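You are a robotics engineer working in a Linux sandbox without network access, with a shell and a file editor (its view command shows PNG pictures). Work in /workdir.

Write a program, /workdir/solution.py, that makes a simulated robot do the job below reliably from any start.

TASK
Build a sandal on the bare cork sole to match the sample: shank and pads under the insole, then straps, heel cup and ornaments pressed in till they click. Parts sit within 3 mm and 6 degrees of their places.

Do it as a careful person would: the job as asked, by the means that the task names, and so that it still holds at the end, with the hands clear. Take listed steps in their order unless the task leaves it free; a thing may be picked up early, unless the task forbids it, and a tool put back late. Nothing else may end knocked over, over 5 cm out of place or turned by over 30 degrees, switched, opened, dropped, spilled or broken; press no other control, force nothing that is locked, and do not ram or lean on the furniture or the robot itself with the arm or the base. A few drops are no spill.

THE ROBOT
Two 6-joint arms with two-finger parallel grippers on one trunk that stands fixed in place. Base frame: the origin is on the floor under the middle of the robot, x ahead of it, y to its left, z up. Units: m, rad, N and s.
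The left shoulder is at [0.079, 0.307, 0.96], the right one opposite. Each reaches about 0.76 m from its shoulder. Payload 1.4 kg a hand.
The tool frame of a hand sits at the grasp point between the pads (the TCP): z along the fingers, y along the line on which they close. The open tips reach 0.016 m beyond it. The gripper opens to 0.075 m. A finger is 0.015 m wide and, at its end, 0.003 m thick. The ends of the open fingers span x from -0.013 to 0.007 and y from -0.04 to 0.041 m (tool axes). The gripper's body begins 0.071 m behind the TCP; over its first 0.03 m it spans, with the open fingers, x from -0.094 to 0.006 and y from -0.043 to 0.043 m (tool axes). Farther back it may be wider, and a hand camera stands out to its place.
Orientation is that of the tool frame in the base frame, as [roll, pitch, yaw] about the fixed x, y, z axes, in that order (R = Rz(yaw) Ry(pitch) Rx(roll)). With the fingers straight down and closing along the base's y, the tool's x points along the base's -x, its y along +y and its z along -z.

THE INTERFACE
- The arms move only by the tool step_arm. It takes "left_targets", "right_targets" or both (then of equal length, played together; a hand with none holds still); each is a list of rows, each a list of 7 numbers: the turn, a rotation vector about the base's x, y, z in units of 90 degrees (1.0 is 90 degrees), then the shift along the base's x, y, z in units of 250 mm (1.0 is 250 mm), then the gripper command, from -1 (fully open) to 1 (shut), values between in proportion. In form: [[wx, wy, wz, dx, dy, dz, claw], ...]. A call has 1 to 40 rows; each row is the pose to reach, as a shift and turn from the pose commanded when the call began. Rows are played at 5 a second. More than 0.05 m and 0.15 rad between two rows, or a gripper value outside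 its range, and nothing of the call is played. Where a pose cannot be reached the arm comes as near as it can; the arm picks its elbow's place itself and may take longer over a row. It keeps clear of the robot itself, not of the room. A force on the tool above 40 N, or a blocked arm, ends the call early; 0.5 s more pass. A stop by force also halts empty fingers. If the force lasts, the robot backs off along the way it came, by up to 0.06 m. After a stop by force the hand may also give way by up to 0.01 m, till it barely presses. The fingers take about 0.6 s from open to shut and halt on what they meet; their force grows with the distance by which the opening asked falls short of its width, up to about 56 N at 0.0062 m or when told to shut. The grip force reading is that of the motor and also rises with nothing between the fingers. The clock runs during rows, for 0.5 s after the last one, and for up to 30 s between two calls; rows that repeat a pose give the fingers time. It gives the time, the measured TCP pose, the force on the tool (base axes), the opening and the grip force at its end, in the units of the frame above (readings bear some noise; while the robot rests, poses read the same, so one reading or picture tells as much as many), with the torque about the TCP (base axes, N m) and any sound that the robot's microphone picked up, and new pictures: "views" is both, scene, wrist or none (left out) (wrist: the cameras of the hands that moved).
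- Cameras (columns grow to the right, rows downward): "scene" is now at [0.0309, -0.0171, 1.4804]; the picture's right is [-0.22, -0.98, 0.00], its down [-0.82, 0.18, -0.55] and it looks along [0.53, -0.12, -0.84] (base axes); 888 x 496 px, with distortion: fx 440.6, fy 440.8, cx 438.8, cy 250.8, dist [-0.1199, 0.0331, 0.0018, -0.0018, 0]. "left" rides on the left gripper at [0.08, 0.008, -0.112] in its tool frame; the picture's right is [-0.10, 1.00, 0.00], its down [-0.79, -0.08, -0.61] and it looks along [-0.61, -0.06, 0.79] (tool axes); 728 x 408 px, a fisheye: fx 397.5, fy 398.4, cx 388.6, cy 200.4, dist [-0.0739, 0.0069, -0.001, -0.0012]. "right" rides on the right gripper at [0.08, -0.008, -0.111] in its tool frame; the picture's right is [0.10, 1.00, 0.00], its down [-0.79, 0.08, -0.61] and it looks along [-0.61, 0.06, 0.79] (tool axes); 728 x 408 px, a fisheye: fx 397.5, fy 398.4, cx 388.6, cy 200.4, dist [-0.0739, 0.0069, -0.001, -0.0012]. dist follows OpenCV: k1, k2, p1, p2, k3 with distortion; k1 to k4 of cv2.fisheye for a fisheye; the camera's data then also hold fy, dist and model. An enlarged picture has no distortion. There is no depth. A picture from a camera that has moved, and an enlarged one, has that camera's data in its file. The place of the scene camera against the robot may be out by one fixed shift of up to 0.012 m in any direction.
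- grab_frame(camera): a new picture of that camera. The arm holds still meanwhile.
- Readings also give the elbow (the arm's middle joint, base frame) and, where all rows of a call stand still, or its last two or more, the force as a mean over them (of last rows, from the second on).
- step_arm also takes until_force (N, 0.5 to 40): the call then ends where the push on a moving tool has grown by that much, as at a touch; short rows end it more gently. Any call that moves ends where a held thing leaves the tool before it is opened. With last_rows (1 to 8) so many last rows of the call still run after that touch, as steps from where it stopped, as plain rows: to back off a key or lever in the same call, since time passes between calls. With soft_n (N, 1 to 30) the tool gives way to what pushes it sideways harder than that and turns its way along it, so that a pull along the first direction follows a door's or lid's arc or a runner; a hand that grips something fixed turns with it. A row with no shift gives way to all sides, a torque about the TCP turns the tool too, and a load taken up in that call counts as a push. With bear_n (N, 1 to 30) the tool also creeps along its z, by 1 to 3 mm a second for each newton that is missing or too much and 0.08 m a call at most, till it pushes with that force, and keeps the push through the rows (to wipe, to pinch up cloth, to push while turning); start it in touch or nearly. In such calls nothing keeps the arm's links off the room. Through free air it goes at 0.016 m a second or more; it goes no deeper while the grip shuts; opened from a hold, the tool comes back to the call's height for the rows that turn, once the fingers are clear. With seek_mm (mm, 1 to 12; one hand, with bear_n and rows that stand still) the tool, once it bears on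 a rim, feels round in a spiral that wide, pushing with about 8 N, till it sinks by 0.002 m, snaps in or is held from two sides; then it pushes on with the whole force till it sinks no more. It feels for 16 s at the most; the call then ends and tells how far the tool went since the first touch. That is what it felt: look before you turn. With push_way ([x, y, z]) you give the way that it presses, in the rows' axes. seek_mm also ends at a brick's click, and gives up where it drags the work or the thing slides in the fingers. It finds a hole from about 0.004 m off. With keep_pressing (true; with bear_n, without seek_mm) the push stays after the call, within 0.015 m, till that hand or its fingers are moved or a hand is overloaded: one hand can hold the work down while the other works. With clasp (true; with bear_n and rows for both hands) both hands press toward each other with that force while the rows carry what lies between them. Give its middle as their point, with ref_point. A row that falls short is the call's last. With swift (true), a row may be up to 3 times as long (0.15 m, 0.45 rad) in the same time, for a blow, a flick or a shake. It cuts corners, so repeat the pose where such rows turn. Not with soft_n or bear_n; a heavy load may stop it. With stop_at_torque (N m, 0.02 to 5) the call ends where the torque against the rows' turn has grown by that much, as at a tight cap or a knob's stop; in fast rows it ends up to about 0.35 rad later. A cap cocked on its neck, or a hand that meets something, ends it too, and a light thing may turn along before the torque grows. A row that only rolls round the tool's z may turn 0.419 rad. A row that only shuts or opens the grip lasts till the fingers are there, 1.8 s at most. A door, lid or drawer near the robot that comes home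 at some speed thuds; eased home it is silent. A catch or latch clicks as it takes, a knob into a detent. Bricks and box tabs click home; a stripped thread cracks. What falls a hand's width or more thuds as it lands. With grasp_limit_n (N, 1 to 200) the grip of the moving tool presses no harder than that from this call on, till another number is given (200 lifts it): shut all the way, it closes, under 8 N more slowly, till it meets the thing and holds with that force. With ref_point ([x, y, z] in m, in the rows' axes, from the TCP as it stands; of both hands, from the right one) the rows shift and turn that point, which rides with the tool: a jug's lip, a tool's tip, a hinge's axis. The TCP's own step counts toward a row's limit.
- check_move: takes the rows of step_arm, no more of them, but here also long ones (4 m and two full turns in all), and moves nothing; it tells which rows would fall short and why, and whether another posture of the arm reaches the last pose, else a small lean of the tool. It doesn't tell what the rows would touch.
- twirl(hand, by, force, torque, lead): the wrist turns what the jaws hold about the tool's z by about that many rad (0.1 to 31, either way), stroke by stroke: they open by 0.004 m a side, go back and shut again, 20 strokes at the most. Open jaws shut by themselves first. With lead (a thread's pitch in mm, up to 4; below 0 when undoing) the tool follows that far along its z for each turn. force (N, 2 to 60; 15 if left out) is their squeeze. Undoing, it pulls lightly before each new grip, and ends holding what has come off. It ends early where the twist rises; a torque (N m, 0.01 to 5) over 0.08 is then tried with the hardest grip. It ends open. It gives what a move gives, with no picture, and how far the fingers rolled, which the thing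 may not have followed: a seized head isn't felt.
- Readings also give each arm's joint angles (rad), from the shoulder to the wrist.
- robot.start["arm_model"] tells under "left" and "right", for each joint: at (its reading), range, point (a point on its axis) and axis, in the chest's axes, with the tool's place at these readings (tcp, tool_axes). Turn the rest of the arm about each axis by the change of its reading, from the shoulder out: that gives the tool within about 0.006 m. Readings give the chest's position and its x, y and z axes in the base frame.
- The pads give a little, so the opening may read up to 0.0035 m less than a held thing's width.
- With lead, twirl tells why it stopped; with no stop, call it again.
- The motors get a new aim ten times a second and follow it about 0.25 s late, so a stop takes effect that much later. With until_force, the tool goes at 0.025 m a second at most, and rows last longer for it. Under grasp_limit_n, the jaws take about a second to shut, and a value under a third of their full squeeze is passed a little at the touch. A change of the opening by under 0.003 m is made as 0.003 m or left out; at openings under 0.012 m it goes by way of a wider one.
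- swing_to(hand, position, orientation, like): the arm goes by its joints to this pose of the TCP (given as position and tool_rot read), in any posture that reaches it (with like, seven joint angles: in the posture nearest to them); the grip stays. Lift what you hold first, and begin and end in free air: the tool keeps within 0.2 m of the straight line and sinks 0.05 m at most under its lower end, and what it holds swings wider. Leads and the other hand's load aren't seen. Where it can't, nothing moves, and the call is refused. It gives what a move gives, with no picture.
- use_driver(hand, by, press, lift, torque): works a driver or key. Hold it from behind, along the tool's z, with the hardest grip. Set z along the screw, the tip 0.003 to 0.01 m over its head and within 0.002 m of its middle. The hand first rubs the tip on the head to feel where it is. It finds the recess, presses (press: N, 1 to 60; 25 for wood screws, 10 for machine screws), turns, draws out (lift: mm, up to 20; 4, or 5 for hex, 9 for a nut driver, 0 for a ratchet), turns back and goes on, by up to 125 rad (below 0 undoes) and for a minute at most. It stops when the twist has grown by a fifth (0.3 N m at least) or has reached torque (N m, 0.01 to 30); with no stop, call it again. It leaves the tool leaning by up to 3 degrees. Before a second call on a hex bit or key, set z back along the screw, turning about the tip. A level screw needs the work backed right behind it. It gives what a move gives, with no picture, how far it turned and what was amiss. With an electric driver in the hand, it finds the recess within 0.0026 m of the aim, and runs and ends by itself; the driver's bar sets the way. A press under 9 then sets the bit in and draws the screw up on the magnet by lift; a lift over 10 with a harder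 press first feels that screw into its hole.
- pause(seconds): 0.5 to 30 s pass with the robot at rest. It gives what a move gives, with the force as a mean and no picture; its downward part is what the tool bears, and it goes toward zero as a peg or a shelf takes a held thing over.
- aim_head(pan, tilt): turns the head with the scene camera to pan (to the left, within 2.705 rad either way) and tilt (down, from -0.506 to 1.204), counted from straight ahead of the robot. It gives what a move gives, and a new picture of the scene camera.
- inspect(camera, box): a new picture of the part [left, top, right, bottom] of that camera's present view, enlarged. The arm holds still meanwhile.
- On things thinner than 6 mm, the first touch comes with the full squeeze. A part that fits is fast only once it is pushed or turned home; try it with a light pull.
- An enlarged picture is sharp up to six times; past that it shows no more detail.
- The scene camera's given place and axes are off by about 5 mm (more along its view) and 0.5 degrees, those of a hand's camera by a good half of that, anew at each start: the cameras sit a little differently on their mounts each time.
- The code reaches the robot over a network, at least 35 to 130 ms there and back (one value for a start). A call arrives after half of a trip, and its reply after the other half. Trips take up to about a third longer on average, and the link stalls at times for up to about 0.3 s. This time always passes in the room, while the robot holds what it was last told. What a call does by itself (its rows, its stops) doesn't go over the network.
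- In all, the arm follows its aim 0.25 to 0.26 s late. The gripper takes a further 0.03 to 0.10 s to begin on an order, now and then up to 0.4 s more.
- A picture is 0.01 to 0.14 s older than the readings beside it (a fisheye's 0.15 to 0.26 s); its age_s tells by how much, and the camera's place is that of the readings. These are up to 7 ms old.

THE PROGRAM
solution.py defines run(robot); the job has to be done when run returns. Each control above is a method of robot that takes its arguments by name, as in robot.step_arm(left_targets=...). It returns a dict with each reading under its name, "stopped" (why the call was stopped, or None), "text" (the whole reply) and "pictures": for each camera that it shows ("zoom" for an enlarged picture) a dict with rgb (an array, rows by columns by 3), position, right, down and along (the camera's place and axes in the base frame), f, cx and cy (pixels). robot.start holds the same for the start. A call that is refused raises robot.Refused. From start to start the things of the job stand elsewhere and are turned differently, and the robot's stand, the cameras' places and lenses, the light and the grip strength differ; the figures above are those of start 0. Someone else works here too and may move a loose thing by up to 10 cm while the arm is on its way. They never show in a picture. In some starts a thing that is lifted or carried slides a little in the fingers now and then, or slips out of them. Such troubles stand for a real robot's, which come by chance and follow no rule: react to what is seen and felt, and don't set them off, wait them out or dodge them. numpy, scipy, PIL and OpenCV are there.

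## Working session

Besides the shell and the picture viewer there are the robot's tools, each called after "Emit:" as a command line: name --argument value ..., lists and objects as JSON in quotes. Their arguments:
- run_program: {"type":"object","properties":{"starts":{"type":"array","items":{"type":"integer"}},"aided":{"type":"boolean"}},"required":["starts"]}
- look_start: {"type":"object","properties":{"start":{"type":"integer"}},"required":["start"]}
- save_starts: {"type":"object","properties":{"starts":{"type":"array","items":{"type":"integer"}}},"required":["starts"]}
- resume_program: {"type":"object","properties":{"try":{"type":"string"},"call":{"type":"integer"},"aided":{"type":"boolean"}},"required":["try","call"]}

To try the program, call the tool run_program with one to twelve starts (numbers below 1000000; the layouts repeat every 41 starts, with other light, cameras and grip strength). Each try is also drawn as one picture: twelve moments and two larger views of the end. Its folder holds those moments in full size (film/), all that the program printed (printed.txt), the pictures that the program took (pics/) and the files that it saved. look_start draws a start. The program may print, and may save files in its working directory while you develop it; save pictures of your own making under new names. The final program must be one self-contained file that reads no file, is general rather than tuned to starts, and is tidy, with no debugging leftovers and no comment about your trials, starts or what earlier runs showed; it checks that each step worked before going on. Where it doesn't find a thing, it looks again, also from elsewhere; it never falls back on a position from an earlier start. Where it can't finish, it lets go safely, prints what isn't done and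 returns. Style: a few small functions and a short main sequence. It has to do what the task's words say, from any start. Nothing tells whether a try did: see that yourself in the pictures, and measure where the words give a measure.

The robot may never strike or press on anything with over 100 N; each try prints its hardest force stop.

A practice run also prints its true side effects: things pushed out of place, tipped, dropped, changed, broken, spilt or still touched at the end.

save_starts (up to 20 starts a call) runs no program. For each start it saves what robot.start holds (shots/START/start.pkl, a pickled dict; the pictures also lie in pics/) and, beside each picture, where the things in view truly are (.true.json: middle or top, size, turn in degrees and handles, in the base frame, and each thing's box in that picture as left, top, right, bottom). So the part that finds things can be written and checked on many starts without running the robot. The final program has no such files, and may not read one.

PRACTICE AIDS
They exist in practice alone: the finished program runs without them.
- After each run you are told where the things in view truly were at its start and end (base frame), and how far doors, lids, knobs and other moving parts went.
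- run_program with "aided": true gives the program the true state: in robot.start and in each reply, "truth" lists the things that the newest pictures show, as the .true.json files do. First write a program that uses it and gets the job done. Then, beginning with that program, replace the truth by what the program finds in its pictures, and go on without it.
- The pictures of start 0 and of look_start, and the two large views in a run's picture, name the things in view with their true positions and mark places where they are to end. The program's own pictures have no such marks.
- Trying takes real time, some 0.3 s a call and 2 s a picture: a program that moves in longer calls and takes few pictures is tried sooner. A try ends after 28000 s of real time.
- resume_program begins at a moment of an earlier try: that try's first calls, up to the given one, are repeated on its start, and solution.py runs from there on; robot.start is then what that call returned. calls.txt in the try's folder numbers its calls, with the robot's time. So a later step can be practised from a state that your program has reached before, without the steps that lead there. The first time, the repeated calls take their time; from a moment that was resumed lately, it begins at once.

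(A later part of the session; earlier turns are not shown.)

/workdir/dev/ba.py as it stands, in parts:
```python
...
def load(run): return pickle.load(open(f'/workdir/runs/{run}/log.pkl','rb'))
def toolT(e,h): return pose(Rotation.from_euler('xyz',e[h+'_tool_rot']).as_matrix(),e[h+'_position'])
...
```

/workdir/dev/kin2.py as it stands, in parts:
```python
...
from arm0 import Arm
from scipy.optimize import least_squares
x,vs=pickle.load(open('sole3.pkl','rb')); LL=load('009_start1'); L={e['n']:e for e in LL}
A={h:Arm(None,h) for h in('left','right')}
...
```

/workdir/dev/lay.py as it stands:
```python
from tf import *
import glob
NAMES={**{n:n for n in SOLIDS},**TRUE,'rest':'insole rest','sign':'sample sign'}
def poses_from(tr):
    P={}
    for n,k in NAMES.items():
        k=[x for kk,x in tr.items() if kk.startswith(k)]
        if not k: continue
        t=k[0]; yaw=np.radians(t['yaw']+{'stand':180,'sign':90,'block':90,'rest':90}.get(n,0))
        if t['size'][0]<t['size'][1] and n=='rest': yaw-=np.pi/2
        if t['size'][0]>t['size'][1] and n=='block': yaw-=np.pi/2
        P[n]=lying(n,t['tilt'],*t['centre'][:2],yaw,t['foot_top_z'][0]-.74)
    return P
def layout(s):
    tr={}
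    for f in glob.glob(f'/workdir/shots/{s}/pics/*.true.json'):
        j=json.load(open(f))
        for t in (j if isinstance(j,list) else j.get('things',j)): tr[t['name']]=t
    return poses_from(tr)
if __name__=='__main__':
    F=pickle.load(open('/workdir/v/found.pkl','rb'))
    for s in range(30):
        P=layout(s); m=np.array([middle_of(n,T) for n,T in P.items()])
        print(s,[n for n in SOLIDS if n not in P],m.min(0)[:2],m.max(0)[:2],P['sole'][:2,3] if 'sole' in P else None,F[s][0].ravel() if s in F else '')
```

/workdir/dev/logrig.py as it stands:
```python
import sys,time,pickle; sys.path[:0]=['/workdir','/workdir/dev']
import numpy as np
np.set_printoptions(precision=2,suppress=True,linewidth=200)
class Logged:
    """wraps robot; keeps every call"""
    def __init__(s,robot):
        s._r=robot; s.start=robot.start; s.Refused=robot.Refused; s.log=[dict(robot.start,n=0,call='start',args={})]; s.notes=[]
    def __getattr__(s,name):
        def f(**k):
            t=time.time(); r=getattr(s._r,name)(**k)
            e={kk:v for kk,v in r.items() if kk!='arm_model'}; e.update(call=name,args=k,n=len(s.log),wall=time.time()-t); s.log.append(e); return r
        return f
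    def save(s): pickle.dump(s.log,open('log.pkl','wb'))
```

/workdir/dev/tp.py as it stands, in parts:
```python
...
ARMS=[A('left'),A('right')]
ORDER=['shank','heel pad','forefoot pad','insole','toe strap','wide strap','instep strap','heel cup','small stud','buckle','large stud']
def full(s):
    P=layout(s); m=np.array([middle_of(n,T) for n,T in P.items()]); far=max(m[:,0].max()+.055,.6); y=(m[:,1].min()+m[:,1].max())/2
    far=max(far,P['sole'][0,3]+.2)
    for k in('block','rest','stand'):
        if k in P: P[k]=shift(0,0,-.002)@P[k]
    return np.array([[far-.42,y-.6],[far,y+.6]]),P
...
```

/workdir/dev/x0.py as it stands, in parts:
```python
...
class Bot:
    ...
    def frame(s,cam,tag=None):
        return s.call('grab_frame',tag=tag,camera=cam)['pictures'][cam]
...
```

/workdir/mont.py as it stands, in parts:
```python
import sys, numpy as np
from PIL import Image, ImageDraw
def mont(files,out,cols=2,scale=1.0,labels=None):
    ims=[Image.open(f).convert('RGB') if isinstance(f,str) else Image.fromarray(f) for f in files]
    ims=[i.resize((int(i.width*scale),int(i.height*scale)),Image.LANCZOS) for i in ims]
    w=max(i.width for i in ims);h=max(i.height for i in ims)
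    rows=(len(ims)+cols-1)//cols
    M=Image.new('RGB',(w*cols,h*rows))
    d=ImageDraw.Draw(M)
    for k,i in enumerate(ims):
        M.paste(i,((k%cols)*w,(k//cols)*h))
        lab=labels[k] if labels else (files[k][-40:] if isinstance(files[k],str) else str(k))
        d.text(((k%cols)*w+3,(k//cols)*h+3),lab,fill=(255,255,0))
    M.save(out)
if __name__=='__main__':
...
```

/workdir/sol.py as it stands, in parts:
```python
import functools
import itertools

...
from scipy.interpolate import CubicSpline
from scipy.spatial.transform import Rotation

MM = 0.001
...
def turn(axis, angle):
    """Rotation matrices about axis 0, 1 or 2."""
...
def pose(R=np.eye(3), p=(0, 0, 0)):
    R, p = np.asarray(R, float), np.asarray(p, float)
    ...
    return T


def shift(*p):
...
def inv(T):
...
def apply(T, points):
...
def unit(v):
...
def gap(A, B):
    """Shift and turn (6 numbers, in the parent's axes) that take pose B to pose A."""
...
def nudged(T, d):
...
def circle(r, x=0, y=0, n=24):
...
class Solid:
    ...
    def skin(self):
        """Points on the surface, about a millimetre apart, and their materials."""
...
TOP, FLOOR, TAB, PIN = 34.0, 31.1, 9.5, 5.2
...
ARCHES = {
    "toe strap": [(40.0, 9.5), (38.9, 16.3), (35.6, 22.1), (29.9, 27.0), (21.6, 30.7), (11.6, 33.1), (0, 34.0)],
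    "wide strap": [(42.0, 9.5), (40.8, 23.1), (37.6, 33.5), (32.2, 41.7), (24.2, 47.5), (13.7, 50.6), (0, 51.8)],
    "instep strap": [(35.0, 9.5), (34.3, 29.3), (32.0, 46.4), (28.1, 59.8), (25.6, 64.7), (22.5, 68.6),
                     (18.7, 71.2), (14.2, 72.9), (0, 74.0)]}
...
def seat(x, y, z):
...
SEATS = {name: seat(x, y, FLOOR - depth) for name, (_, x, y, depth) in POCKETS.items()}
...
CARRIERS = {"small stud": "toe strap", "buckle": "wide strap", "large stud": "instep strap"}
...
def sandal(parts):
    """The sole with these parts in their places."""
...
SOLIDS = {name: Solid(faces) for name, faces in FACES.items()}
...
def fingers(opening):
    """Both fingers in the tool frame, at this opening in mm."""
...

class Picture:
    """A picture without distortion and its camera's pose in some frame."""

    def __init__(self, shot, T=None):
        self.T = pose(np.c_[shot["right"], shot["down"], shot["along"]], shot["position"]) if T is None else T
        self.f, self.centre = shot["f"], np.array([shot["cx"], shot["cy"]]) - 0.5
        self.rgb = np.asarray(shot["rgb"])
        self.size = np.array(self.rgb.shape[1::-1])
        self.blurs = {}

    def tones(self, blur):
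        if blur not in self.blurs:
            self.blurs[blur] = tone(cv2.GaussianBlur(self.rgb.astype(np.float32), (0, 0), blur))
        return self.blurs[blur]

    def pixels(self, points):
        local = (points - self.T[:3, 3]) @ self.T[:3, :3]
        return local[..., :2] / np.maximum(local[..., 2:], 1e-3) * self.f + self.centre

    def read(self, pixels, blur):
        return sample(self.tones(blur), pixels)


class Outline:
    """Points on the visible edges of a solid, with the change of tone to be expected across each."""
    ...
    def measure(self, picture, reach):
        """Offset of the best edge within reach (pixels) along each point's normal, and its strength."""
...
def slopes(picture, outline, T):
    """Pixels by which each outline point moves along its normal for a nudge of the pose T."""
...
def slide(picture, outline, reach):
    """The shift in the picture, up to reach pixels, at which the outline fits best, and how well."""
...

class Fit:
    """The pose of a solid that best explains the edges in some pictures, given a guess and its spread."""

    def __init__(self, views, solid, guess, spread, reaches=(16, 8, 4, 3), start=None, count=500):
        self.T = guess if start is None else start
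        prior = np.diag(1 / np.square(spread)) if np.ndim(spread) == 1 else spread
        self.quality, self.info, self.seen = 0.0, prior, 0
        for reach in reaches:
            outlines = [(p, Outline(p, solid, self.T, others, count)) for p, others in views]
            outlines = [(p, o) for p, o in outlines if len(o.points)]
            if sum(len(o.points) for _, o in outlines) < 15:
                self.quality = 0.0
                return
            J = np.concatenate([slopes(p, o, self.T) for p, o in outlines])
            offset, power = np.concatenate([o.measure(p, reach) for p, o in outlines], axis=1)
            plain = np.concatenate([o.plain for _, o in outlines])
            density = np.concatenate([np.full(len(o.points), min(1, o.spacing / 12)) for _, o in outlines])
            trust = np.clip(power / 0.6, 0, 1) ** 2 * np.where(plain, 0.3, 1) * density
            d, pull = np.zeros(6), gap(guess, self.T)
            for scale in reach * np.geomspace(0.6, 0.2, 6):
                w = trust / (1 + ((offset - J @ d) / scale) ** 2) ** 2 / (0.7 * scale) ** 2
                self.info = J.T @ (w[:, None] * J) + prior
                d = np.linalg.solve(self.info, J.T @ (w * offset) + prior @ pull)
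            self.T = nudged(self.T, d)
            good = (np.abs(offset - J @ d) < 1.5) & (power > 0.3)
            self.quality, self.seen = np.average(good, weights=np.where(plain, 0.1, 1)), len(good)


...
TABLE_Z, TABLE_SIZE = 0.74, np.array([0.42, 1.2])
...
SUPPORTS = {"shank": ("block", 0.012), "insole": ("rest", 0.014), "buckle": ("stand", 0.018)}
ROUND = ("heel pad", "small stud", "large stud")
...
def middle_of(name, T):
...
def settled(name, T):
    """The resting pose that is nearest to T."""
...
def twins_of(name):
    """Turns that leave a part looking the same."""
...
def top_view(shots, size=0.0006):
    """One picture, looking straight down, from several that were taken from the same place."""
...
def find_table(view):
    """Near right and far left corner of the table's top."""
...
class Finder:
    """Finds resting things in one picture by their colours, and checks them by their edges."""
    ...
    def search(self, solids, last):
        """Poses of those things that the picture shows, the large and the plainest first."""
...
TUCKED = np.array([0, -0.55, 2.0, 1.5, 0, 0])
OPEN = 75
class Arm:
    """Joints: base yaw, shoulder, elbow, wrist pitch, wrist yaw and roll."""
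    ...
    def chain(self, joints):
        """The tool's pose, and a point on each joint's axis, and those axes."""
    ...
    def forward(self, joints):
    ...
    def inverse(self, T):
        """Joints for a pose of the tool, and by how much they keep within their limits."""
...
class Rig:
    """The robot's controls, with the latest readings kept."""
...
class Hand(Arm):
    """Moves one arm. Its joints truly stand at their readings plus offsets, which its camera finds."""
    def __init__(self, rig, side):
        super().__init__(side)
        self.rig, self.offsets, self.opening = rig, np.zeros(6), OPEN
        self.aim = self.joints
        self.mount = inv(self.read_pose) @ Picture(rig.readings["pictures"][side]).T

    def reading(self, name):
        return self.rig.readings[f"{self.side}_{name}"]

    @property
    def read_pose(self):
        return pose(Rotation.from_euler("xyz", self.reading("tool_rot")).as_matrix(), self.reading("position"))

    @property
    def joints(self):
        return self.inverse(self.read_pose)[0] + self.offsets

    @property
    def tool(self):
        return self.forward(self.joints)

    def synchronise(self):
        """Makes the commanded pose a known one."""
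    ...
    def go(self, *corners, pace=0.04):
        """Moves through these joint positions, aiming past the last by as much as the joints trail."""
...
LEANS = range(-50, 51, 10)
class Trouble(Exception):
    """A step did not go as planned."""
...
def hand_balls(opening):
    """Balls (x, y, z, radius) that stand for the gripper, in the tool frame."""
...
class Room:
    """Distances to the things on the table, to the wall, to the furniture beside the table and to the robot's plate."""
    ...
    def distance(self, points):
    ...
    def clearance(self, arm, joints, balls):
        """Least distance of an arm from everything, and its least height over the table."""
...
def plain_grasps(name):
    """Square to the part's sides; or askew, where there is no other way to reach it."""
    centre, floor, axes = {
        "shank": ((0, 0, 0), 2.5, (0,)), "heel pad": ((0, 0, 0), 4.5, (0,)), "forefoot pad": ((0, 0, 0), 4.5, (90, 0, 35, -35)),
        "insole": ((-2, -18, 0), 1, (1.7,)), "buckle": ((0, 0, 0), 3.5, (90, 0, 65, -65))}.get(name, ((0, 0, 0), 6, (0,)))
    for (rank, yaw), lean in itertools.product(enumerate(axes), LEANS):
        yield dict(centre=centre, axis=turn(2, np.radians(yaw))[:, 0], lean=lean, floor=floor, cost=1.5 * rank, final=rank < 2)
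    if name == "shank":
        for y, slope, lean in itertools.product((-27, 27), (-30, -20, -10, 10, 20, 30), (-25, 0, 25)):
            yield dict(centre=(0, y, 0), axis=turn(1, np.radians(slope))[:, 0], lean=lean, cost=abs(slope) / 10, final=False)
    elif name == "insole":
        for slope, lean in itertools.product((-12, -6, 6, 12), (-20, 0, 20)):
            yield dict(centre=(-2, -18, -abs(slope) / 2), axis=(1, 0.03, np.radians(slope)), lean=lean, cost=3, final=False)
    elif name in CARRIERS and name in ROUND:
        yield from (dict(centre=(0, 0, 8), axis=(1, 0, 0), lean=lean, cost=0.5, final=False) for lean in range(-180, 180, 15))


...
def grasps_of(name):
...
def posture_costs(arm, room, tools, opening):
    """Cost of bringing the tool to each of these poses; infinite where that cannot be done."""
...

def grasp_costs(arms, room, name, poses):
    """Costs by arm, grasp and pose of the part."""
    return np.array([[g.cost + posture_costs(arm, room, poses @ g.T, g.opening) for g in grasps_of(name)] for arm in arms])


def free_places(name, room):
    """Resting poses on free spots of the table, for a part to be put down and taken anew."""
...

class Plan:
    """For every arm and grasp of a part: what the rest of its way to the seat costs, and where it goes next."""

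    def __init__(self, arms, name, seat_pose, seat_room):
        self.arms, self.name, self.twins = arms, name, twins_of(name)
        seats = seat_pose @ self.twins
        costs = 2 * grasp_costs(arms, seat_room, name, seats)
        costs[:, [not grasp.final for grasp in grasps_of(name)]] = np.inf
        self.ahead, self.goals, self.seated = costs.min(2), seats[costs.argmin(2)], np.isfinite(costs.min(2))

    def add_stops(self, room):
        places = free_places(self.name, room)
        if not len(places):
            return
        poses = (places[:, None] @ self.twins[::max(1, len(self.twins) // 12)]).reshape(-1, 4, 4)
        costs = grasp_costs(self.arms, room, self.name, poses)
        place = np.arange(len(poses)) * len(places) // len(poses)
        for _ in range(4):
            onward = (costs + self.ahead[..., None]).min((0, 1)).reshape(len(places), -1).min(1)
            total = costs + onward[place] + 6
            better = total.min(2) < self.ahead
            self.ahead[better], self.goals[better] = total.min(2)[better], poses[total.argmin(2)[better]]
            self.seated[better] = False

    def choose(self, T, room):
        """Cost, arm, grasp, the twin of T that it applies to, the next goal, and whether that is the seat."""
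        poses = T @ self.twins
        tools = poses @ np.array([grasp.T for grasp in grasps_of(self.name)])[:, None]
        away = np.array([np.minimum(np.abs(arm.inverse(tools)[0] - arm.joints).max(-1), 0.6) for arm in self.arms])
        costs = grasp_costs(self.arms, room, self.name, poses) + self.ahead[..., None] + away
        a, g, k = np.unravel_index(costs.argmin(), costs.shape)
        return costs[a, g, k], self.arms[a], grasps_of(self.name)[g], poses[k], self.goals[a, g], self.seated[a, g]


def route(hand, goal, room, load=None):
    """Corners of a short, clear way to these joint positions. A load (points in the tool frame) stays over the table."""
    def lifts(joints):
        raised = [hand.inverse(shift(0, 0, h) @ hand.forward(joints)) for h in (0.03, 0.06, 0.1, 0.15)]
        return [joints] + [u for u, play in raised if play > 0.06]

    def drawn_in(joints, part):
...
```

```bash
cd /workdir/dev && cat > tp2.py <<'E'
from tp import *
for s,n in [(12,'shank'),(17,'heel pad')]:
    tab,P=full(s); built=tuple(ORDER[:ORDER.index(n)]); T=P[n]
    things=[(sandal(built) if k=='sole' else SOLIDS[k],X) for k,X in P.items() if k!=n and k not in built]
    room=Room(tab,things)
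    print(s,n,{k:middle_of(k,X).round(2).tolist() for k,X in P.items() if np.linalg.norm(middle_of(k,X)-middle_of(n,T))<.25},tab.ravel())
    for a in ARMS:
        R=[]
        for g in grasps_of(n):
            tools=T@twins_of(n)@g.T; u,play=a.inverse(tools); f,h=room.clearance(a,u,hand_balls(g.opening))
            p2=np.minimum(a.inverse(tools@shift(0,0,-.04))[1],a.inverse(shift(0,0,.02)@tools)[1])
            b=hand_balls(g.opening); 
            R+=[(min(p-.06,q-.04,(ff-.001)*30,(hh-.0005)*30),p,q,ff*1e3,hh*1e3,np.degrees(np.arccos(-t[2,2])),*b[(room.distance(apply(t,b[:,:3]))-b[:,3]).argmin()]*1e3) for p,q,ff,hh,t in zip(play,p2,f,h,tools)]
        print('   ',a.side,np.array(sorted(R)[-3:]),sum(r[0]>0 for r in R))
E
python3 tp2.py
```

```text
12 shank {'shank': [0.57, 0.15, 0.76], 'heel pad': [0.61, 0.35, 0.74], 'forefoot pad': [0.43, 0.1, 0.74], 'block': [0.57, 0.15, 0.74], 'sample': [0.62, -0.05, 0.79]} [ 0.275 -0.683  0.695  0.517]
    left [[  0.121   0.385   0.367   5.049   6.635  10.      6.    -15.848  12.      0.2  ]
 [  0.137   0.202   0.186   5.559   6.635  10.      4.2    14.3    16.      0.   ]
 [  0.137   0.202   0.186   5.559   6.635  10.      4.2    14.3    16.      0.   ]] 50
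    right [[ -0.166  -0.106  -0.112  16.313   1.448  38.29   -8.589  15.6    12.      0.2  ]
 [ -0.017   0.043   0.04    5.2    14.866  50.      6.    -15.348  12.      0.2  ]
 [ -0.017   0.043   0.04    5.2    14.866  50.      6.    -15.348  12.      0.2  ]] 0
17 heel pad {'shank': [0.37, 0.43, 0.76], 'heel pad': [0.18, 0.3, 0.74], 'sole': [0.38, 0.19, 0.76], 'insole': [0.26, 0.38, 0.76], 'block': [0.37, 0.43, 0.74], 'rest': [0.26, 0.38, 0.74]} [ 0.18  -0.555  0.6    0.644]
    left [[ -0.134   0.742   0.568  -3.475   4.931  40.    -49.687  28.153 -33.5     2.475]
 [ -0.13    0.644   0.644  -3.318   4.867  30.      6.28  -43.685 -43.      2.95 ]
 [ -0.13    0.644   0.644  -3.318   4.867  30.      6.28  -43.685 -43.      2.95 ]] 0
    right [[ -0.134  -0.035  -0.035  -3.475   4.931  40.    -49.687  28.153 -33.5     2.475]
 [ -0.13   -0.022  -0.022  -3.318   4.867  30.      6.28  -43.685 -43.      2.95 ]
 [ -0.13   -0.022  -0.022  -3.318   4.867  30.      6.28  -43.685 -43.      2.95 ]] 0
```

```bash
cd /workdir && cat runs/011_start0/solution.py; cd dev; python3 - <<'E'
from ba import *
L=load('012_start1')
print({k:v for k,v in L[0]['pictures']['scene'].items() if k!='rgb'})
print({k:v for k,v in L[0]['pictures']['left'].items() if k!='rgb'})
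print(L[-3].keys()); print(L[-3]['text'])
a=Arm('right'); u=TUCKED.copy(); u[0]=-1.1; print(a.chain(u)[0],a.chain(u)[1])
L=load('011_start0')
for e in L:
    if 'zoom' in e.get('pictures',{}): z=e['pictures']['zoom']; print(e['args'],z['rgb'].shape,z['f'],z['cx'],z['cy'])
import glob
Z=[]
for s in range(30):
    d=pickle.load(open(f'/workdir/shots/{s}/start.pkl','rb')); Z.append([*d['left_position'],*d['right_position'],*d['chest position'],*d['pictures']['scene']['position']])
print(np.min(Z,0),np.max(Z,0),sep='\n')
E
```

```text
import sys; sys.path.insert(0,'/workdir/dev')
from arm0 import *
def box(p,pts):
    px=project(p,pts); lo,hi=px.min(0),px.max(0); H,W=p['rgb'].shape[:2]
    return [max(0,lo[0]),max(0,lo[1]),min(W,hi[0]+1),min(H,hi[1]+1)]
def run(robot):
    b=Bot(robot); b.log.append(dict(robot.start,n=0,tag=None,call='start'))
    try:
        A={h:Arm(b,h) for h in('left','right')}; M={h:mount(b,h) for h in A}
        for h in A: A[h].swing(T_(DOWN,[0.24,0.44*-A[h].sg,0.99]))
        p=b.call('aim_head',pan=0,tilt=1.0,tag=('head',))['pictures']['scene']
        for x0,x1 in((0.12,0.34),(0.33,0.57),(0.56,0.9)):
            for y0,y1 in((-0.72,-0.23),(-0.24,0.24),(0.23,0.72)):
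                b.zoom('scene',box(p,[[x,y,0.74] for x in(x0,x1) for y in(y0,y1)]),tag=('tile',))
        for h in A:
            A[h].go(T_(DOWN@Ry(0.5),[0.36,0.25*-A[h].sg,0.92]))
            for g in(-1,0.3):
                A[h].grip=g; A[h].rows([A[h].cmd]*5); b.zoom(h,[230,70,540,380],tag=('own',h))
            A[h].grip=-1; A[h].go(T_(DOWN,[0.24,0.44*-A[h].sg,0.99]))
    finally: b.save()
{'position': array([ 0.027, -0.003,  1.475]), 'right': array([-0.037, -0.999,  0.   ]), 'down': array([-0.875,  0.033, -0.483]), 'along': array([ 0.483, -0.018, -0.875]), 'f': 426.1, 'cx': 438.8, 'cy': 250.8, 'fy': 426.2, 'dist': array([-0.12 ,  0.033,  0.002, -0.002,  0.   ]), 'model': 'radial', 'age_s': 0.029}
{'position': array([0.202, 0.445, 1.134]), 'right': array([0.095, 0.995, 0.014]), 'down': array([ 0.787, -0.084,  0.611]), 'along': array([ 0.61 , -0.047, -0.791]), 'f': 397.5, 'cx': 388.6, 'cy': 200.4, 'fy': 398.4, 'dist': array([-0.074,  0.007, -0.001, -0.001]), 'model': 'fisheye', 'age_s': 0.203}
dict_keys(['stopped', 'text', 'time_s', 'left_position', 'left_tool_rot', 'left_ft_force', 'left_moment', 'left_width', 'left_finger_force', 'left_joint angles', 'left_elbow', 'right_position', 'right_tool_rot', 'right_ft_force', 'right_moment', 'right_width', 'right_finger_force', 'right_joint angles', 'right_elbow', "right joints allow a turn about the tool's z of", 'chest position', 'chest axes', 'head pan, tilt', 'truth', 'pictures', 'call', 'args', 'n', 'wall'])
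time_s: 55.5
left_position: [0.1137, 0.4076, 1.0307]
left_tool_rot: [3.138, 0.201, -2.037]
left_ft_force: [0.8, 0.5, -0.4]
left_moment: [0.02, 0.04, 0.03]
left_width: 0.075
left_finger_force: 0.0
left_joint angles: [-1.103, -0.557, 0.0, 2.0, 1.499, 1.574, 0.002]
left_elbow: [0.006, 0.193, 1.184]
right_position: [0.3993, -0.3407, 0.7592]
right_tool_rot: [-3.138, 0.497, 3.14]
right_ft_force: [-1.6, 0.0, 3.5]
right_moment: [-0.02, 0.0, 0.0]
right_width: 0.0
right_finger_force: 42.8
right_joint angles: [-0.134, 0.415, 0.0, 2.381, -0.15, 1.511, -0.117]
right_elbow: [0.1851, -0.317, 1.202]
right joints allow a turn about the tool's z of: [2.269, -1.92]
chest position: [-0.0002, -0.0002, 0.9599]
chest axes: [[1.0, 0.0, 0.0001], [0.0, 1.0, -0.0001], [-0.0001, 0.0001, 1.0]]
head pan, tilt: [0.0, 1.002]
[[-0.445  0.891  0.086  0.115]
 [ 0.875  0.454 -0.17  -0.407]
 [-0.19   0.    -0.982  1.03 ]
 [ 0.     0.     0.     1.   ]] [[ 0.06  -0.3    0.96 ]
 [ 0.069 -0.318  0.96 ]
 [ 0.006 -0.195  1.185]
 [ 0.114 -0.405  1.274]
 [ 0.12  -0.418  1.202]
 [ 0.12  -0.418  1.202]]
{'camera': 'scene', 'box': [565, 323, 862, 457]} (498, 888, 3) 1129.2 -328.3 -138.4
{'camera': 'scene', 'box': [286, 327, 591, 457]} (498, 888, 3) 1234.7 443.3 -158.1
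{'camera': 'scene', 'box': [10, 323, 312, 458]} (498, 888, 3) 1131.0 1216.8 -137.6
{'camera': 'scene', 'box': [549, 225, 810, 334]} (498, 888, 3) 1329.1 -335.7 156.8
{'camera': 'scene', 'box': [305, 224, 572, 333]} (498, 888, 3) 1444.1 444.1 157.0
{'camera': 'scene', 'box': [64, 224, 329, 333]} (498, 888, 3) 1328.7 1221.1 160.9
{'camera': 'scene', 'box': [530, 119, 766, 231]} (498, 888, 3) 1488.6 -310.4 524.6
{'camera': 'scene', 'box': [323, 118, 555, 229]} (498, 888, 3) 1652.1 442.1 544.4
{'camera': 'scene', 'box': [109, 118, 348, 231]} (498, 888, 3) 1489.6 1196.2 525.0
{'camera': 'left', 'box': [230, 70, 540, 380]} (728, 728, 3) 791.8 373.8 298.6
{'camera': 'left', 'box': [230, 70, 540, 380]} (728, 728, 3) 791.8 373.8 298.6
{'camera': 'right', 'box': [230, 70, 540, 380]} (728, 728, 3) 791.8 373.8 298.6
{'camera': 'right', 'box': [230, 70, 540, 380]} (728, 728, 3) 791.8 373.8 298.6
[ 0.221  0.022  0.963  0.235 -0.491  0.963 -0.    -0.     0.96   0.013 -0.024  1.467]
[0.349 0.509 1.024 0.35  0.019 1.03  0.    0.    0.96  0.041 0.018 1.492]
```

```bash
cd /workdir && python3 - <<'E'
s=open('src/60_plan.py').read()
a=s.index('class Plan:')
new='''class Plan:
    """What the rest of a part's way to its seat costs, by arm and grasp, directly or by way of stops on the table."""

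    def __init__(self, arms, name, seat_pose, room):
        self.arms, self.name, self.room, self.twins = arms, name, room, twins_of(name)
        self.seats = shift(0, 0, 0.005 if name in ARCHES or name in CARRIERS or name == "heel cup" else 0.012) @ seat_pose @ self.twins
        self.ahead = 2 * grasp_costs(arms, room, name, self.seats).min(2)
        self.ahead[:, [not grasp.final for grasp in grasps_of(name)]] = np.inf

    @functools.cached_property
    def stops(self):
        """Poses in which the part can be put down, and the cost from each onward."""
        places, twins = free_places(self.name, self.room), self.twins[::max(1, len(self.twins) // 12)]
        poses = (places[:, None] @ twins).reshape(-1, 4, 4)
        costs = grasp_costs(self.arms, self.room, self.name, poses, dropped=True)
        for _ in range(3):
            onward = 6 + np.repeat((costs + self.ahead[..., None]).min((0, 1)).reshape(-1, len(twins)).min(1), len(twins))
            self.ahead = np.minimum(self.ahead, (costs + onward).min(2))
        return poses, onward

    def choose(self, T, room):
        """The best arm and grasp for the part at T, and the tool's pose for that."""
        grasps = grasps_of(self.name)
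        tools = T @ self.twins @ np.array([grasp.T for grasp in grasps])[:, None]
        away = np.array([np.minimum(np.abs(arm.inverse(tools)[0] - arm.joints).max(-1), 0.6) for arm in self.arms])
        costs = grasp_costs(self.arms, room, self.name, T @ self.twins) + away
        if (costs + self.ahead[..., None]).min() > 11:
            self.stops
        costs += self.ahead[..., None]
        if np.isinf(costs.min()):
            raise Trouble(f"no hand can get at the {self.name}")
        a, g, k = np.unravel_index(costs.argmin(), costs.shape)
        return self.arms[a], grasps[g], tools[g, k]

    def goal(self, arm, grip, opening, final):
        """Where to take the part, given the tool's pose in its frame, and whether that is the seat."""
        direct = 2 * posture_costs(arm, self.room, self.seats @ grip, opening) + (0 if final else np.inf)
        if direct.min() > 9:
            poses, onward = self.stops
            poses = shift(0, 0, drop_of(grip, opening)) @ poses if self.name == "shank" else poses
            away = np.abs(arm.inverse(poses @ grip)[0] - arm.joints).max(-1)
            costs = posture_costs(arm, self.room, poses @ grip, opening) + onward + 0.3 * away
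            if costs.min() < direct.min():
                return poses[costs.argmin()], False
        if np.isinf(direct.min()):
            raise Trouble(f"there is no place for the {self.name}")
        return self.seats[direct.argmin()], True


def route(hand, goal, room, load=None):
    """Corners of a short, clear way to these joint positions. A load (points in the tool frame) stays over the table."""
    def lifts(joints):
        raised = [hand.inverse(shift(0, 0, h) @ hand.forward(joints)) for h in (0.03, 0.06, 0.1, 0.15)]
        return [joints] + [u for u, play in raised if play > 0.04]

    def drawn_in(joints, part):
        return joints + part * (TUCKED - joints) * [0, 1, 1, 1, 1, 0]

    start, best = hand.joints, (np.inf, None)
    balls = hand_balls(round(max(hand.width, hand.opening)))
    balls = balls if load is None else np.r_[balls, np.c_[load, np.zeros(len(load))]]
    for a, b, part in itertools.product(lifts(start), lifts(goal), (0, 0.25, 0.55, 1)):
        corners = np.array([start, a, drawn_in(a, part), drawn_in(b, part), b, goal])
        run = np.r_[0, np.cumsum(np.abs(np.diff(corners, axis=0)) @ [0.4, 0.4, 0.3, 0.2, 0.2, 0.08])]
        if run[-1] < best[0]:
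            at = np.linspace(0, run[-1], int(run[-1] / 0.015) + 2)
            path = np.stack([np.interp(at, run, joint) for joint in corners.T], 1)
            free = np.min(room.clearance(hand, path, balls), 0)
            cost = run[-1] + (np.maximum(0.025 - free, 0) ** 2).sum() * 1500 + 10 * (free < min(0.002, free[0], free[-1]) - 0.001).sum()
            if load is not None:
                cost += 2 * np.maximum(room.table[0] + 0.04 - hand.forward(path)[:, :2, 3], 0).sum()
            best = min(best, (cost, [c for c, step in zip(corners[1:], np.diff(run)) if step > 1e-6] or [goal]), key=lambda b: b[0])
    if best[0] > 20:
        raise Trouble("there is no clear way")
    return best[1]


def viewpoints(hand, room, point, near, far, height):
    """Joint positions, at least so high over the table, at which the hand's camera sees this point above the fingers."""
    middle, spread = np.array([0, 0.4, 1.5, 0.7, 0, 0]), np.array([1.4, 0.8, 1.0, 0.75, 0.6, 1.8])
    joints = middle + spread * np.random.default_rng(0).uniform(-1, 1, (120000, 6))
    local = apply(inv(hand.forward(joints) @ hand.mount), np.array([point]))[:, 0]
    distance = np.linalg.norm(local, axis=1)
    joints = joints[(unit(local) @ unit(np.array([0, -0.17, 1])) > 0.993) & (distance > near) & (distance < far)]
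    free, above = room.clearance(hand, joints, hand_balls(OPEN))
    tools = hand.forward(joints)
    return joints[(free > 0.04) & (above > height) & (tools[:, 2, 2] < -0.6) & ((tools @ hand.mount)[:, 2, 2] < -0.6)]
'''
s=s[:a]+new
s=s.replace('''def grasp_costs(arms, room, name, poses):
    """Costs by arm, grasp and pose of the part."""
    return np.array([[g.cost + posture_costs(arm, room, poses @ g.T, g.opening) for g in grasps_of(name)] for arm in arms])
''','''def drop_of(grip, opening):
    """How far the shank has to fall to the table from fingers that reach under it."""
    return max(0, 0.002 - apply(grip, fingers(opening).points)[:, 2].min())


def grasp_costs(arms, room, name, poses, dropped=False):
    """Costs by arm, grasp and pose of the part."""
    lifts = [shift(0, 0, drop_of(g.T, g.opening) if dropped and name == "shank" else 0) for g in grasps_of(name)]
    return np.array([[g.cost + posture_costs(arm, room, lift @ poses @ g.T, g.opening) for g, lift in zip(grasps_of(name), lifts)]
                     for arm in arms])
''')
s=s.replace('''    for (rank, yaw), lean in itertools.product(enumerate(axes), LEANS):''','''    for (rank, yaw), lean in itertools.product(enumerate(axes), range(0, 51, 5) if name in ROUND else LEANS):''')
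open('src/60_plan.py','w').write(s)

s=open('src/50_arm.py').read()
s=s.replace('''    @property
    def read_pose(self):''','''    @property
    def width(self):
        return self.reading("width") / MM

    @property
    def read_pose(self):''')
s=s.replace('''        self.mount = inv(self.read_pose) @ Picture(rig.readings["pictures"][side]).T
''','''        self.lens = rig.readings["pictures"][side]
        self.mount = inv(self.read_pose) @ Picture(self.lens).T
''')
s+='''
    def look(self, points):
        """An enlarged picture that takes in these points, as far as they lie in the clear part of the view."""
        eye = self.tool @ self.mount
        pixels = np.clip(raw_pixels(self.lens, apply(inv(eye), points)), (120, 15), (660, 300))
        low, high = pixels.min(0) - 14, pixels.max(0) + 14
        side = np.clip((high - low).max(), 130, 400)
        corner = np.clip((low + high - side) / 2, 0, np.array(self.lens["rgb"].shape[1::-1]) - side)
        shot = self.rig("inspect", camera=self.side, box=np.r_[corner, corner + side].astype(int).tolist())["pictures"]["zoom"]
        return Picture(shot, eye)
'''
open('src/50_arm.py','w').write(s)

s=open('src/30_vision.py').read()
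s=s.replace('''class Picture:
''','''def raw_pixels(lens, points):
    """Where points in a camera's frame show in its distorted picture."""
    r = np.linalg.norm(points[:, :2], axis=1, keepdims=True) + 1e-9
    out = np.arctan2(r, points[:, 2:]) if lens["model"] == "fisheye" else r / points[:, 2:]
    return lens["f"] * out * (1 + lens["dist"][0] * out ** 2 + lens["dist"][1] * out ** 4) * points[:, :2] / r + [lens["cx"], lens["cy"]]


class Picture:
''')
s=s.replace('''    def tones(self, blur):''','''    def placed(self, T):
        other = copy.copy(self)
        other.T = T
        return other

    def scale(self, point):
        """Pixels to a metre at this point."""
        return self.f / ((point - self.T[:3, 3]) @ self.T[:3, 2])

    def tones(self, blur):''')
s=s.replace('''class Fit:
''','''def swung(picture, solid, T, reach, others=()):
    """The pose T, swung about the camera by up to reach metres to where the solid's outline fits best."""
    outline = Outline(picture, solid, T, others, 250)
    if len(outline.points) < 15:
        return T
    eye, middle = picture.T[:3, 3], apply(T, outline.points).mean(0)
    step = picture.T[:3, :2] @ slide(picture, outline, reach * picture.scale(middle))[0] / picture.scale(middle)
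    R = Rotation.align_vectors([middle + step - eye], [middle - eye])[0].as_matrix()
    return pose(R, eye - R @ eye) @ T


def belief(T, pivot, spread):
    """Information on the pose T, from spreads of its shift and turn along and about the axes of a pivot."""
    back, arm = pivot[:3, :3].T, pivot[:3, 3] - T[:3, 3]
    A = np.block([[back, back @ np.cross(np.eye(3), arm).T], [0 * back, back]]) / np.array(spread)[:, None]
    return A.T @ A


class Fit:
''')
open('src/30_vision.py','w').write(s)
s=open('src/10_geom.py').read()
s=s.replace("import functools\n","import copy\nimport functools\n").replace("from scipy.spatial","from scipy.optimize import least_squares\nfrom scipy.spatial")
open('src/10_geom.py','w').write(s)
E
cat > src/70_bench.py <<'E'


# ---------------------------------------------------------------- the bench

class Bench:
    """The hands, and what is known of where things are."""

    def __init__(self, robot):
        self.rig = Rig(robot)
        self.hands = [Hand(self.rig, side) for side in ("left", "right")]
        self.table, self.poses, self.built = None, {}, ()
        self.correction = np.eye(4)

    def solid(self, name):
        return sandal(self.built) if name == "sole" else SOLIDS[name]

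    def things(self, *without):
        return [(self.solid(name), T) for name, T in self.poses.items() if name not in without]

    def room(self, *without):
        sunk = {name: shift(0, 0, -0.002 if name in ("block", "rest", "stand") else 0) @ T for name, T in self.poses.items()}
        return Room(self.table, [(self.solid(name), T) for name, T in sunk.items() if name not in without])

    def in_view(self, hand, *without):
        """What the hand's camera may see besides these things."""
        near = [(solid, T) for solid, T in self.things(*without) if np.linalg.norm(T[:3, 3] - hand.tool[:3, 3]) < 0.35]
        return near + [(fingers(round(hand.width, 1)), hand.tool)]

    def park(self, hand):
        goal = TUCKED + [1.1 * hand.outward, 0, 0, 0, 0, 0]
        if np.abs(hand.joints - goal).max() > 0.1:
            hand.go(*(route(hand, goal, self.room()) if self.poses else [np.r_[hand.joints[0], goal[1:]], goal]))

    def travel(self, hand, goal, held=None, hold=None):
        """Takes a hand to these joint positions, with the other out of the way."""
        self.park(self.hands[hand is self.hands[0]])
        load = apply(hold, SOLIDS[held].skin[0][::max(1, len(SOLIDS[held].skin[0]) // 150)]) if held else None
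        if not hand.go(*route(hand, goal, self.room(held), load)):
            raise Trouble("the arm was stopped on its way")


def overview(bench):
    """The table as seen from straight above, put together from enlarged pictures of the head's camera."""
    for hand in bench.hands:
        bench.park(hand)
    lens = bench.rig("aim_head", pan=0.0, tilt=1.0)["pictures"]["scene"]
    shots = []
    for xs, ys in itertools.product(((0.12, 0.34), (0.33, 0.57), (0.56, 0.9)), ((-0.72, -0.23), (-0.24, 0.24), (0.23, 0.72))):
        corners = np.array(list(itertools.product(xs, ys, [TABLE_Z])))
        pixels = np.clip(raw_pixels(lens, apply(inv(Picture(lens).T), corners)), 0, lens["rgb"].shape[1::-1])
        box = np.r_[pixels.min(0), pixels.max(0)].astype(int).tolist()
        shots.append(bench.rig("inspect", camera="scene", box=box)["pictures"]["zoom"])
    return top_view(shots)


def loose(bench):
    return [name for name in SEATS if name not in bench.built]


def note(bench, found):
    """Takes down the poses of things that were found, and of the supports that some of them lie on."""
    for name, T in found.items():
        bench.poses[name] = T = settled(name, T)
        if name in SUPPORTS and T[2, 3] > TABLE_Z + 0.006 and name != "buckle":
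            bench.poses.setdefault(SUPPORTS[name][0], shift(0, 0, -SUPPORTS[name][1]) @ T)


def survey(bench):
    """Finds what the head's camera shows."""
    view = overview(bench)
    if bench.table is None:
        bench.table = find_table(view)
    back = inv(bench.correction)
    solids = {name: bench.solid(name) for name in ("sole", "sample", "stand", "sign", *loose(bench))}
    found = Finder(view, bench.table + back[:2, 3]).search(solids, {name: back @ T for name, T in bench.poses.items()})
    for name in loose(bench):
        bench.poses.pop(name, None)
    note(bench, {name: bench.correction @ T for name, T in found.items()})


def fit_mount(hand, views):
    """Corrects the place of the hand's camera by where it shows the fingers: views are pictures with their openings."""
    T, info = np.eye(4), belief(np.eye(4), hand.mount, [0.002] * 3 + [0.005] * 3)
    for reach in (30, 20, 12, 8, 5, 3, 3):
        H, g = info.copy(), info @ gap(np.eye(4), T)
        for picture, width in views:
            picture = picture.placed(hand.mount)
            outline = Outline(picture, fingers(round(width, 1)), T)
            J, (offset, power) = slopes(picture, outline, T), outline.measure(picture, reach)
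            w = np.clip(power / 0.6, 0, 1) ** 2 * ~outline.plain * (outline.points[:, 2] > -0.025) * min(1, outline.spacing / 12)
            w /= (1 + (offset / (0.5 * reach)) ** 2) ** 2 / (0.25 * reach) ** -2
            H, g = H + J.T @ (w[:, None] * J), g + J.T @ (w * offset)
        T = nudged(T, np.linalg.solve(H, g))
    hand.mount = inv(T) @ hand.mount


def fit_offsets(bench, sightings, guess):
    """Joint offsets and the sole's pose that agree with all sightings: hand, joint readings, sole in the camera's frame."""
    def sole(x):
        return shift(*x[12:14], 0) @ guess @ pose(turn(2, x[14]))

    def errors(x):
        offsets = dict(zip(bench.hands, x[:12].reshape(2, 6)))
        gaps = [gap(hand.forward(joints + offsets[hand]) @ hand.mount @ seen, sole(x)) for hand, joints, seen in sightings]
        return np.r_[np.ravel(gaps / np.array([0.001, 0.001, 0.001, 0.005, 0.005, 0.003])), x / np.repeat([0.03, 0.008, 0.02], [12, 2, 1])]

    x = least_squares(errors, np.zeros(15), loss="soft_l1", f_scale=2).x
    bench.hands[0].offsets, bench.hands[1].offsets = x[:12].reshape(2, 6)
    bench.poses["sole"] = sole(x)


def calibrate(bench):
    """Each hand looks at the sole and its own fingers from several sides, to learn where it truly is."""
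    guess, sightings = bench.poses["sole"], []
    top = guess @ shift(0, 0, TOP * MM)
    for hand in bench.hands:
        spots = viewpoints(hand, bench.room(), top[:3, 3], 0.2, 0.34, 0.09)
        apart, views = hand.forward(spots)[:, 2, 3].copy(), []
        for opening in (75, 20, 60, 35, 50, 75):
            hand.opening, goal = opening, spots[apart.argmax()]
            apart = np.minimum(apart if views else np.inf, np.linalg.norm((spots - goal) * [1.5, 1, 1, 1, 1, 0.5], axis=1))
            bench.travel(hand, goal)
            points = np.r_[apply(bench.poses["sole"], SOLIDS["sole"].points), apply(hand.tool, fingers(opening).points)]
            picture, T = hand.look(points), bench.poses["sole"]
            others = bench.in_view(hand, "sole")
            start = swung(picture, bench.solid("sole"), T, 0.05, others[-1:])
            fit = Fit([(picture, others[-1:])], bench.solid("sole"), T, belief(T, picture.T, [0.02] * 3 + [0.06] * 3),
                      (30, 24, 16, 12, 8, 5, 3, 3), start, 900)
            views.append((picture, hand.width))
            trace("calibration", hand, picture, bench.solid("sole"), fit, T)
            if fit.quality > 0.5:
                sightings.append((hand, hand.joints - hand.offsets, inv(picture.T) @ fit.T))
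                fit_offsets(bench, sightings, guess)
        fit_mount(hand, views)
        if sum(seen[0] is hand for seen in sightings) < 3:
            raise Trouble("a hand's camera does not make out the sole")
    fit_offsets(bench, sightings, guess)
    moved_by = shift(bench.poses["sole"][:3, 3] - guess[:3, 3])
    bench.poses.update({name: moved_by @ T for name, T in bench.poses.items() if name != "sole"})
    bench.table, bench.correction = bench.table + moved_by[:2, 3], moved_by @ bench.correction


def trace(*what):
    pass
E
python3 build.py
cat > dev/harness.py <<'E'
import sys,time,pickle,os; sys.path[:0]=['/workdir','/workdir/dev']
import sol
from sol import *
from logrig import Logged
np.set_printoptions(precision=1,suppress=True,linewidth=200)
U=np.array([1e3]*3+[57.3]*3)
class H:
    def __init__(s,robot):
        s.R=Logged(robot); s.fits=[]; s.t0=time.time(); sol.trace=s.trace; s.bench=None
    def say(s,*a): print(f'[{len(s.R.log)-1}]',*a,flush=True)
    def trace(s,what,*a):
        if a and isinstance(a[0],Hand) and len(a)>3 and isinstance(a[3],Fit):
            hand,p,solid,fit,T=a[:5]; others=a[5] if len(a)>5 else ()
            o=Outline(p,solid,fit.T,others,700); im=(255*(p.rgb/255.)**.7).astype(np.uint8)
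            if len(o.points):
                off,pw=o.measure(p,3)
                for x,u,b in zip(o.pixels,off,pw): cv2.circle(im,tuple((x*16).astype(int)),16,(0,255,0) if abs(u)<1.5 and b>.3 else (255,0,255),-1,cv2.LINE_AA,4)
            n=len(s.R.log)-1; cv2.imwrite(f'f{n:04d}_{what.replace(" ","_")}.jpg',im[...,::-1])
            s.say(what,hand.side[0],f'q {fit.quality:.2f} n {fit.seen}',gap(fit.T,T)*U)
        else: s.say(what,*a)
    def check(s,tag=''):
        b=s.bench; st=dict(table=b.table,poses=b.poses,built=b.built,correction=b.correction,hands=[{k:v for k,v in h.__dict__.items() if k!='rig'} for h in b.hands])
        n=len(s.R.log)-1; pickle.dump(st,open(f'state{n}.pkl','wb')); s.say('CHECKPOINT',tag,'t',b.rig.readings['time_s'],'wall',round(time.time()-s.t0))
    def restore(s,path):
        st=pickle.load(open(path,'rb')); b=s.bench=Bench.__new__(Bench); b.rig=Rig(s.R); b.hands=[]
        for d in st.pop('hands'):
            h=Hand.__new__(Hand); h.__dict__.update(d); h.rig=b.rig; b.hands.append(h)
        b.__dict__.update(st); return b
    def truth(s):
        d={}
        for e in s.R.log:
            for t in e.get('truth') or []: d[t['name']]=t
        return d
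    def compare(s):
        from tf import TRUE
        np.set_printoptions(precision=1)
        tr=s.truth(); out=[]
        for n,T in s.bench.poses.items():
            k=[x for kk,x in tr.items() if kk.startswith(TRUE.get(n,n))]
            if k: out.append(f"{n[:6]} {(middle_of(n,T)-k[0]['centre'])*1e3}")
        s.say(' '.join(out))
E
cat > solution.py <<'E'
import sys; sys.path[:0]=['/workdir','/workdir/dev']
from harness import *
def run(robot):
    h=H(robot)
    try:
        b=h.bench=Bench(h.R); m0=[x.mount for x in b.hands]
        for x in b.hands: x.synchronise()
        survey(b); h.compare(); calibrate(b); h.compare()
        for x,m in zip(b.hands,m0): h.say(np.degrees(x.offsets),gap(x.mount,m)*U)
        h.check()
    finally: h.R.save()
E
```

```text
(no output)
```

Emit:
run_program --starts '[1]' --aided true

```text
start 1: the program ran to its end; ended at 103 s after 47 calls; force stops 0; side effects: none; picture: runs/014_start1/film.png
truly, at the start (base frame, m): cork sole middle [0.469, -0.041, 0.757], turned -180.0 degrees; shoe shank middle [0.551, 0.269, 0.755], turned 153.0 degrees; heel pad middle [0.648, 0.252, 0.744], turned 70.0 degrees; forefoot pad middle [0.463, 0.159, 0.744], turned -9.0 degrees; leather insole middle [0.344, 0.203, 0.756], turned 174.0 degrees; heel cup middle [0.467, -0.251, 0.763], turned 175.0 degrees; toe strap middle [0.341, -0.083, 0.749], turned 13.0 degrees; wide strap middle [0.309, -0.253, 0.757], turned -78.0 degrees; instep strap middle [0.621, -0.466, 0.753], turned -133.0 degrees; small dome stud middle [0.367, -0.228, 0.747], turned -10.0 degrees; sandal buckle middle [0.601, -0.367, 0.762], turned 178.0 degrees; large dome stud middle [0.514, -0.439, 0.747], turned -109.0 degrees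; insole rest middle [0.344, 0.204, 0.747], turned -96.0 degrees; vacuum flask middle [0.4, -0.82, 1.086], turned 0.0 degrees; ornament stand middle [0.564, -0.366, 0.749], turned -92.0 degrees; shank block middle [0.551, 0.269, 0.746], turned -117.0 degrees
truly, at the end (base frame, m): cork sole middle [0.469, -0.041, 0.757], turned -180.0 degrees; shoe shank middle [0.551, 0.269, 0.755], turned 153.0 degrees; heel pad middle [0.648, 0.252, 0.744], turned 70.0 degrees; forefoot pad middle [0.463, 0.159, 0.744], turned -9.0 degrees; leather insole middle [0.344, 0.203, 0.756], turned 174.0 degrees; heel cup middle [0.467, -0.251, 0.763], turned 175.0 degrees; toe strap middle [0.341, -0.083, 0.749], turned 13.0 degrees; wide strap middle [0.309, -0.253, 0.757], turned -78.0 degrees; instep strap middle [0.621, -0.466, 0.753], turned -133.0 degrees; small dome stud middle [0.367, -0.228, 0.747], turned -10.0 degrees; sandal buckle middle [0.601, -0.367, 0.762], turned 178.0 degrees; large dome stud middle [0.514, -0.439, 0.747], turned -109.0 degrees; finished sandal middle [0.614, 0.021, 0.795], turned 174.0 degrees; insole rest middle [0.344, 0.204, 0.747], turned -96.0 degrees; shank block middle [0.551, 0.269, 0.746], turned -117.0 degrees; sample sign middle [0.64, -0.255, 0.765], turned -90.0 degrees
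[14] sole [-0.5  7.9  0. ] insole [-3.8  8.5  0. ] shank [-0.3  9.8  0. ] block [-0.3  9.8  0. ] forefo [0.2 9.4 0.5] heel p [ 0.2 10.1  0.5] buckle [1.8 6.3 0.4] stand [2.8 4.8 0. ] heel c [0.4 6.3 0.4] toe st [-0.7  7.4 -0. ] wide s [-0.1  6.3 -0. ] instep [ 1.3  6.2 -0. ] small  [ 0.5  5.8 -0. ] large  [ 1.4  5.3 -0. ]
[17] calibration l q 0.94 n 700 [-2.7 -1.2 -1.   0.3  1.6  0.8]
[20] calibration l q 0.93 n 624 [-3.9 -1.2 -5.  -0.6  1.7  0.7]
[23] calibration l q 0.95 n 682 [ 3.4 -1.7  3.6 -0.1 -0.3  0.1]
[26] calibration l q 0.89 n 648 [-2.  -0.2  0.3 -1.1  0.4  0.7]
[28] calibration l q 0.94 n 544 [-0.6 -3.3  0.8 -0.8  0.  -0.2]
[30] calibration l q 0.97 n 681 [ 3.   4.4 -0.8  0.1  0.3 -0.6]
[35] calibration r q 0.90 n 708 [-7.5 17.4  0.3  2.2 -1.   0.2]
[38] calibration r q 0.91 n 606 [ -1.3 -10.4  -4.    0.3   0.6  -1.2]
[40] calibration r q 0.87 n 710 [-9.  -7.6  1.3  0.5  1.1 -0.2]
[43] calibration r q 0.89 n 585 [ 4.6  4.3  5.2  0.4 -0.1  0.8]
[45] calibration r q 0.94 n 612 [-4.1 -7.9 -0.3  0.6  0.8 -0.6]
[47] calibration r q 0.95 n 573 [-1.7 -3.  -0.5  0.6 -0.3  0.2]
[47] sole [ -0.1 -11.2   0. ] sample [ -0.2 -10.9  -0.6] insole [ -3.4 -10.7   0. ] shank [ 0.1 -9.4  0. ] block [ 0.1 -9.4  0. ] forefo [ 0.6 -9.8  0.5] heel p [ 0.5 -9.1  0.5] buckle [  2.2 -12.9   0.4] stand [  3.2 -14.4   0. ] heel c [  0.8 -12.9   0.4] toe st [ -0.3 -11.8  -0. ] wide s [  0.2 -12.9  -0. ] instep [  1.6 -12.9  -0. ] small  [  0.9 -13.4  -0. ] large  [  1.7 -13.9  -0. ]
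[47] [-1.5 -0.3  0.3 -1.9  0.6  1.4] [-2.4 -1.   2.6 -0.1 -0.2  0.4]
[47] [-1.3 -0.6  1.1  1.1 -0.8 -0.6] [ 1.   3.9  0.4 -0.1  0.1 -0.2]
[47] CHECKPOINT  t 103.0 wall 73
```

```bash
cd /workdir/dev && python3 - <<'E'
from ba import *
L=load('014_start1')
for a,b in zip(L,L[1:]):
    if b['call']=='inspect' and b['args']['camera']!='scene':
        h=b['args']['camera']; print(b['n'],h,round(b['time_s']-a['time_s'],2),gap(toolT(b,h),toolT(a,h))*[1e3,1e3,1e3,1e3,1e3,1e3],b['args']['box'],b['pictures']['zoom'].get('age_s'),Arm(h).inverse(toolT(b,h))[0].round(2))
E
cd ..; python3 mont.py v/m.png 4 0.55 runs/014_start1/f00*.jpg
```

```text
Traceback (most recent call last):
  File "<stdin>", line 5, in <module>
KeyError: 'time_s'
```

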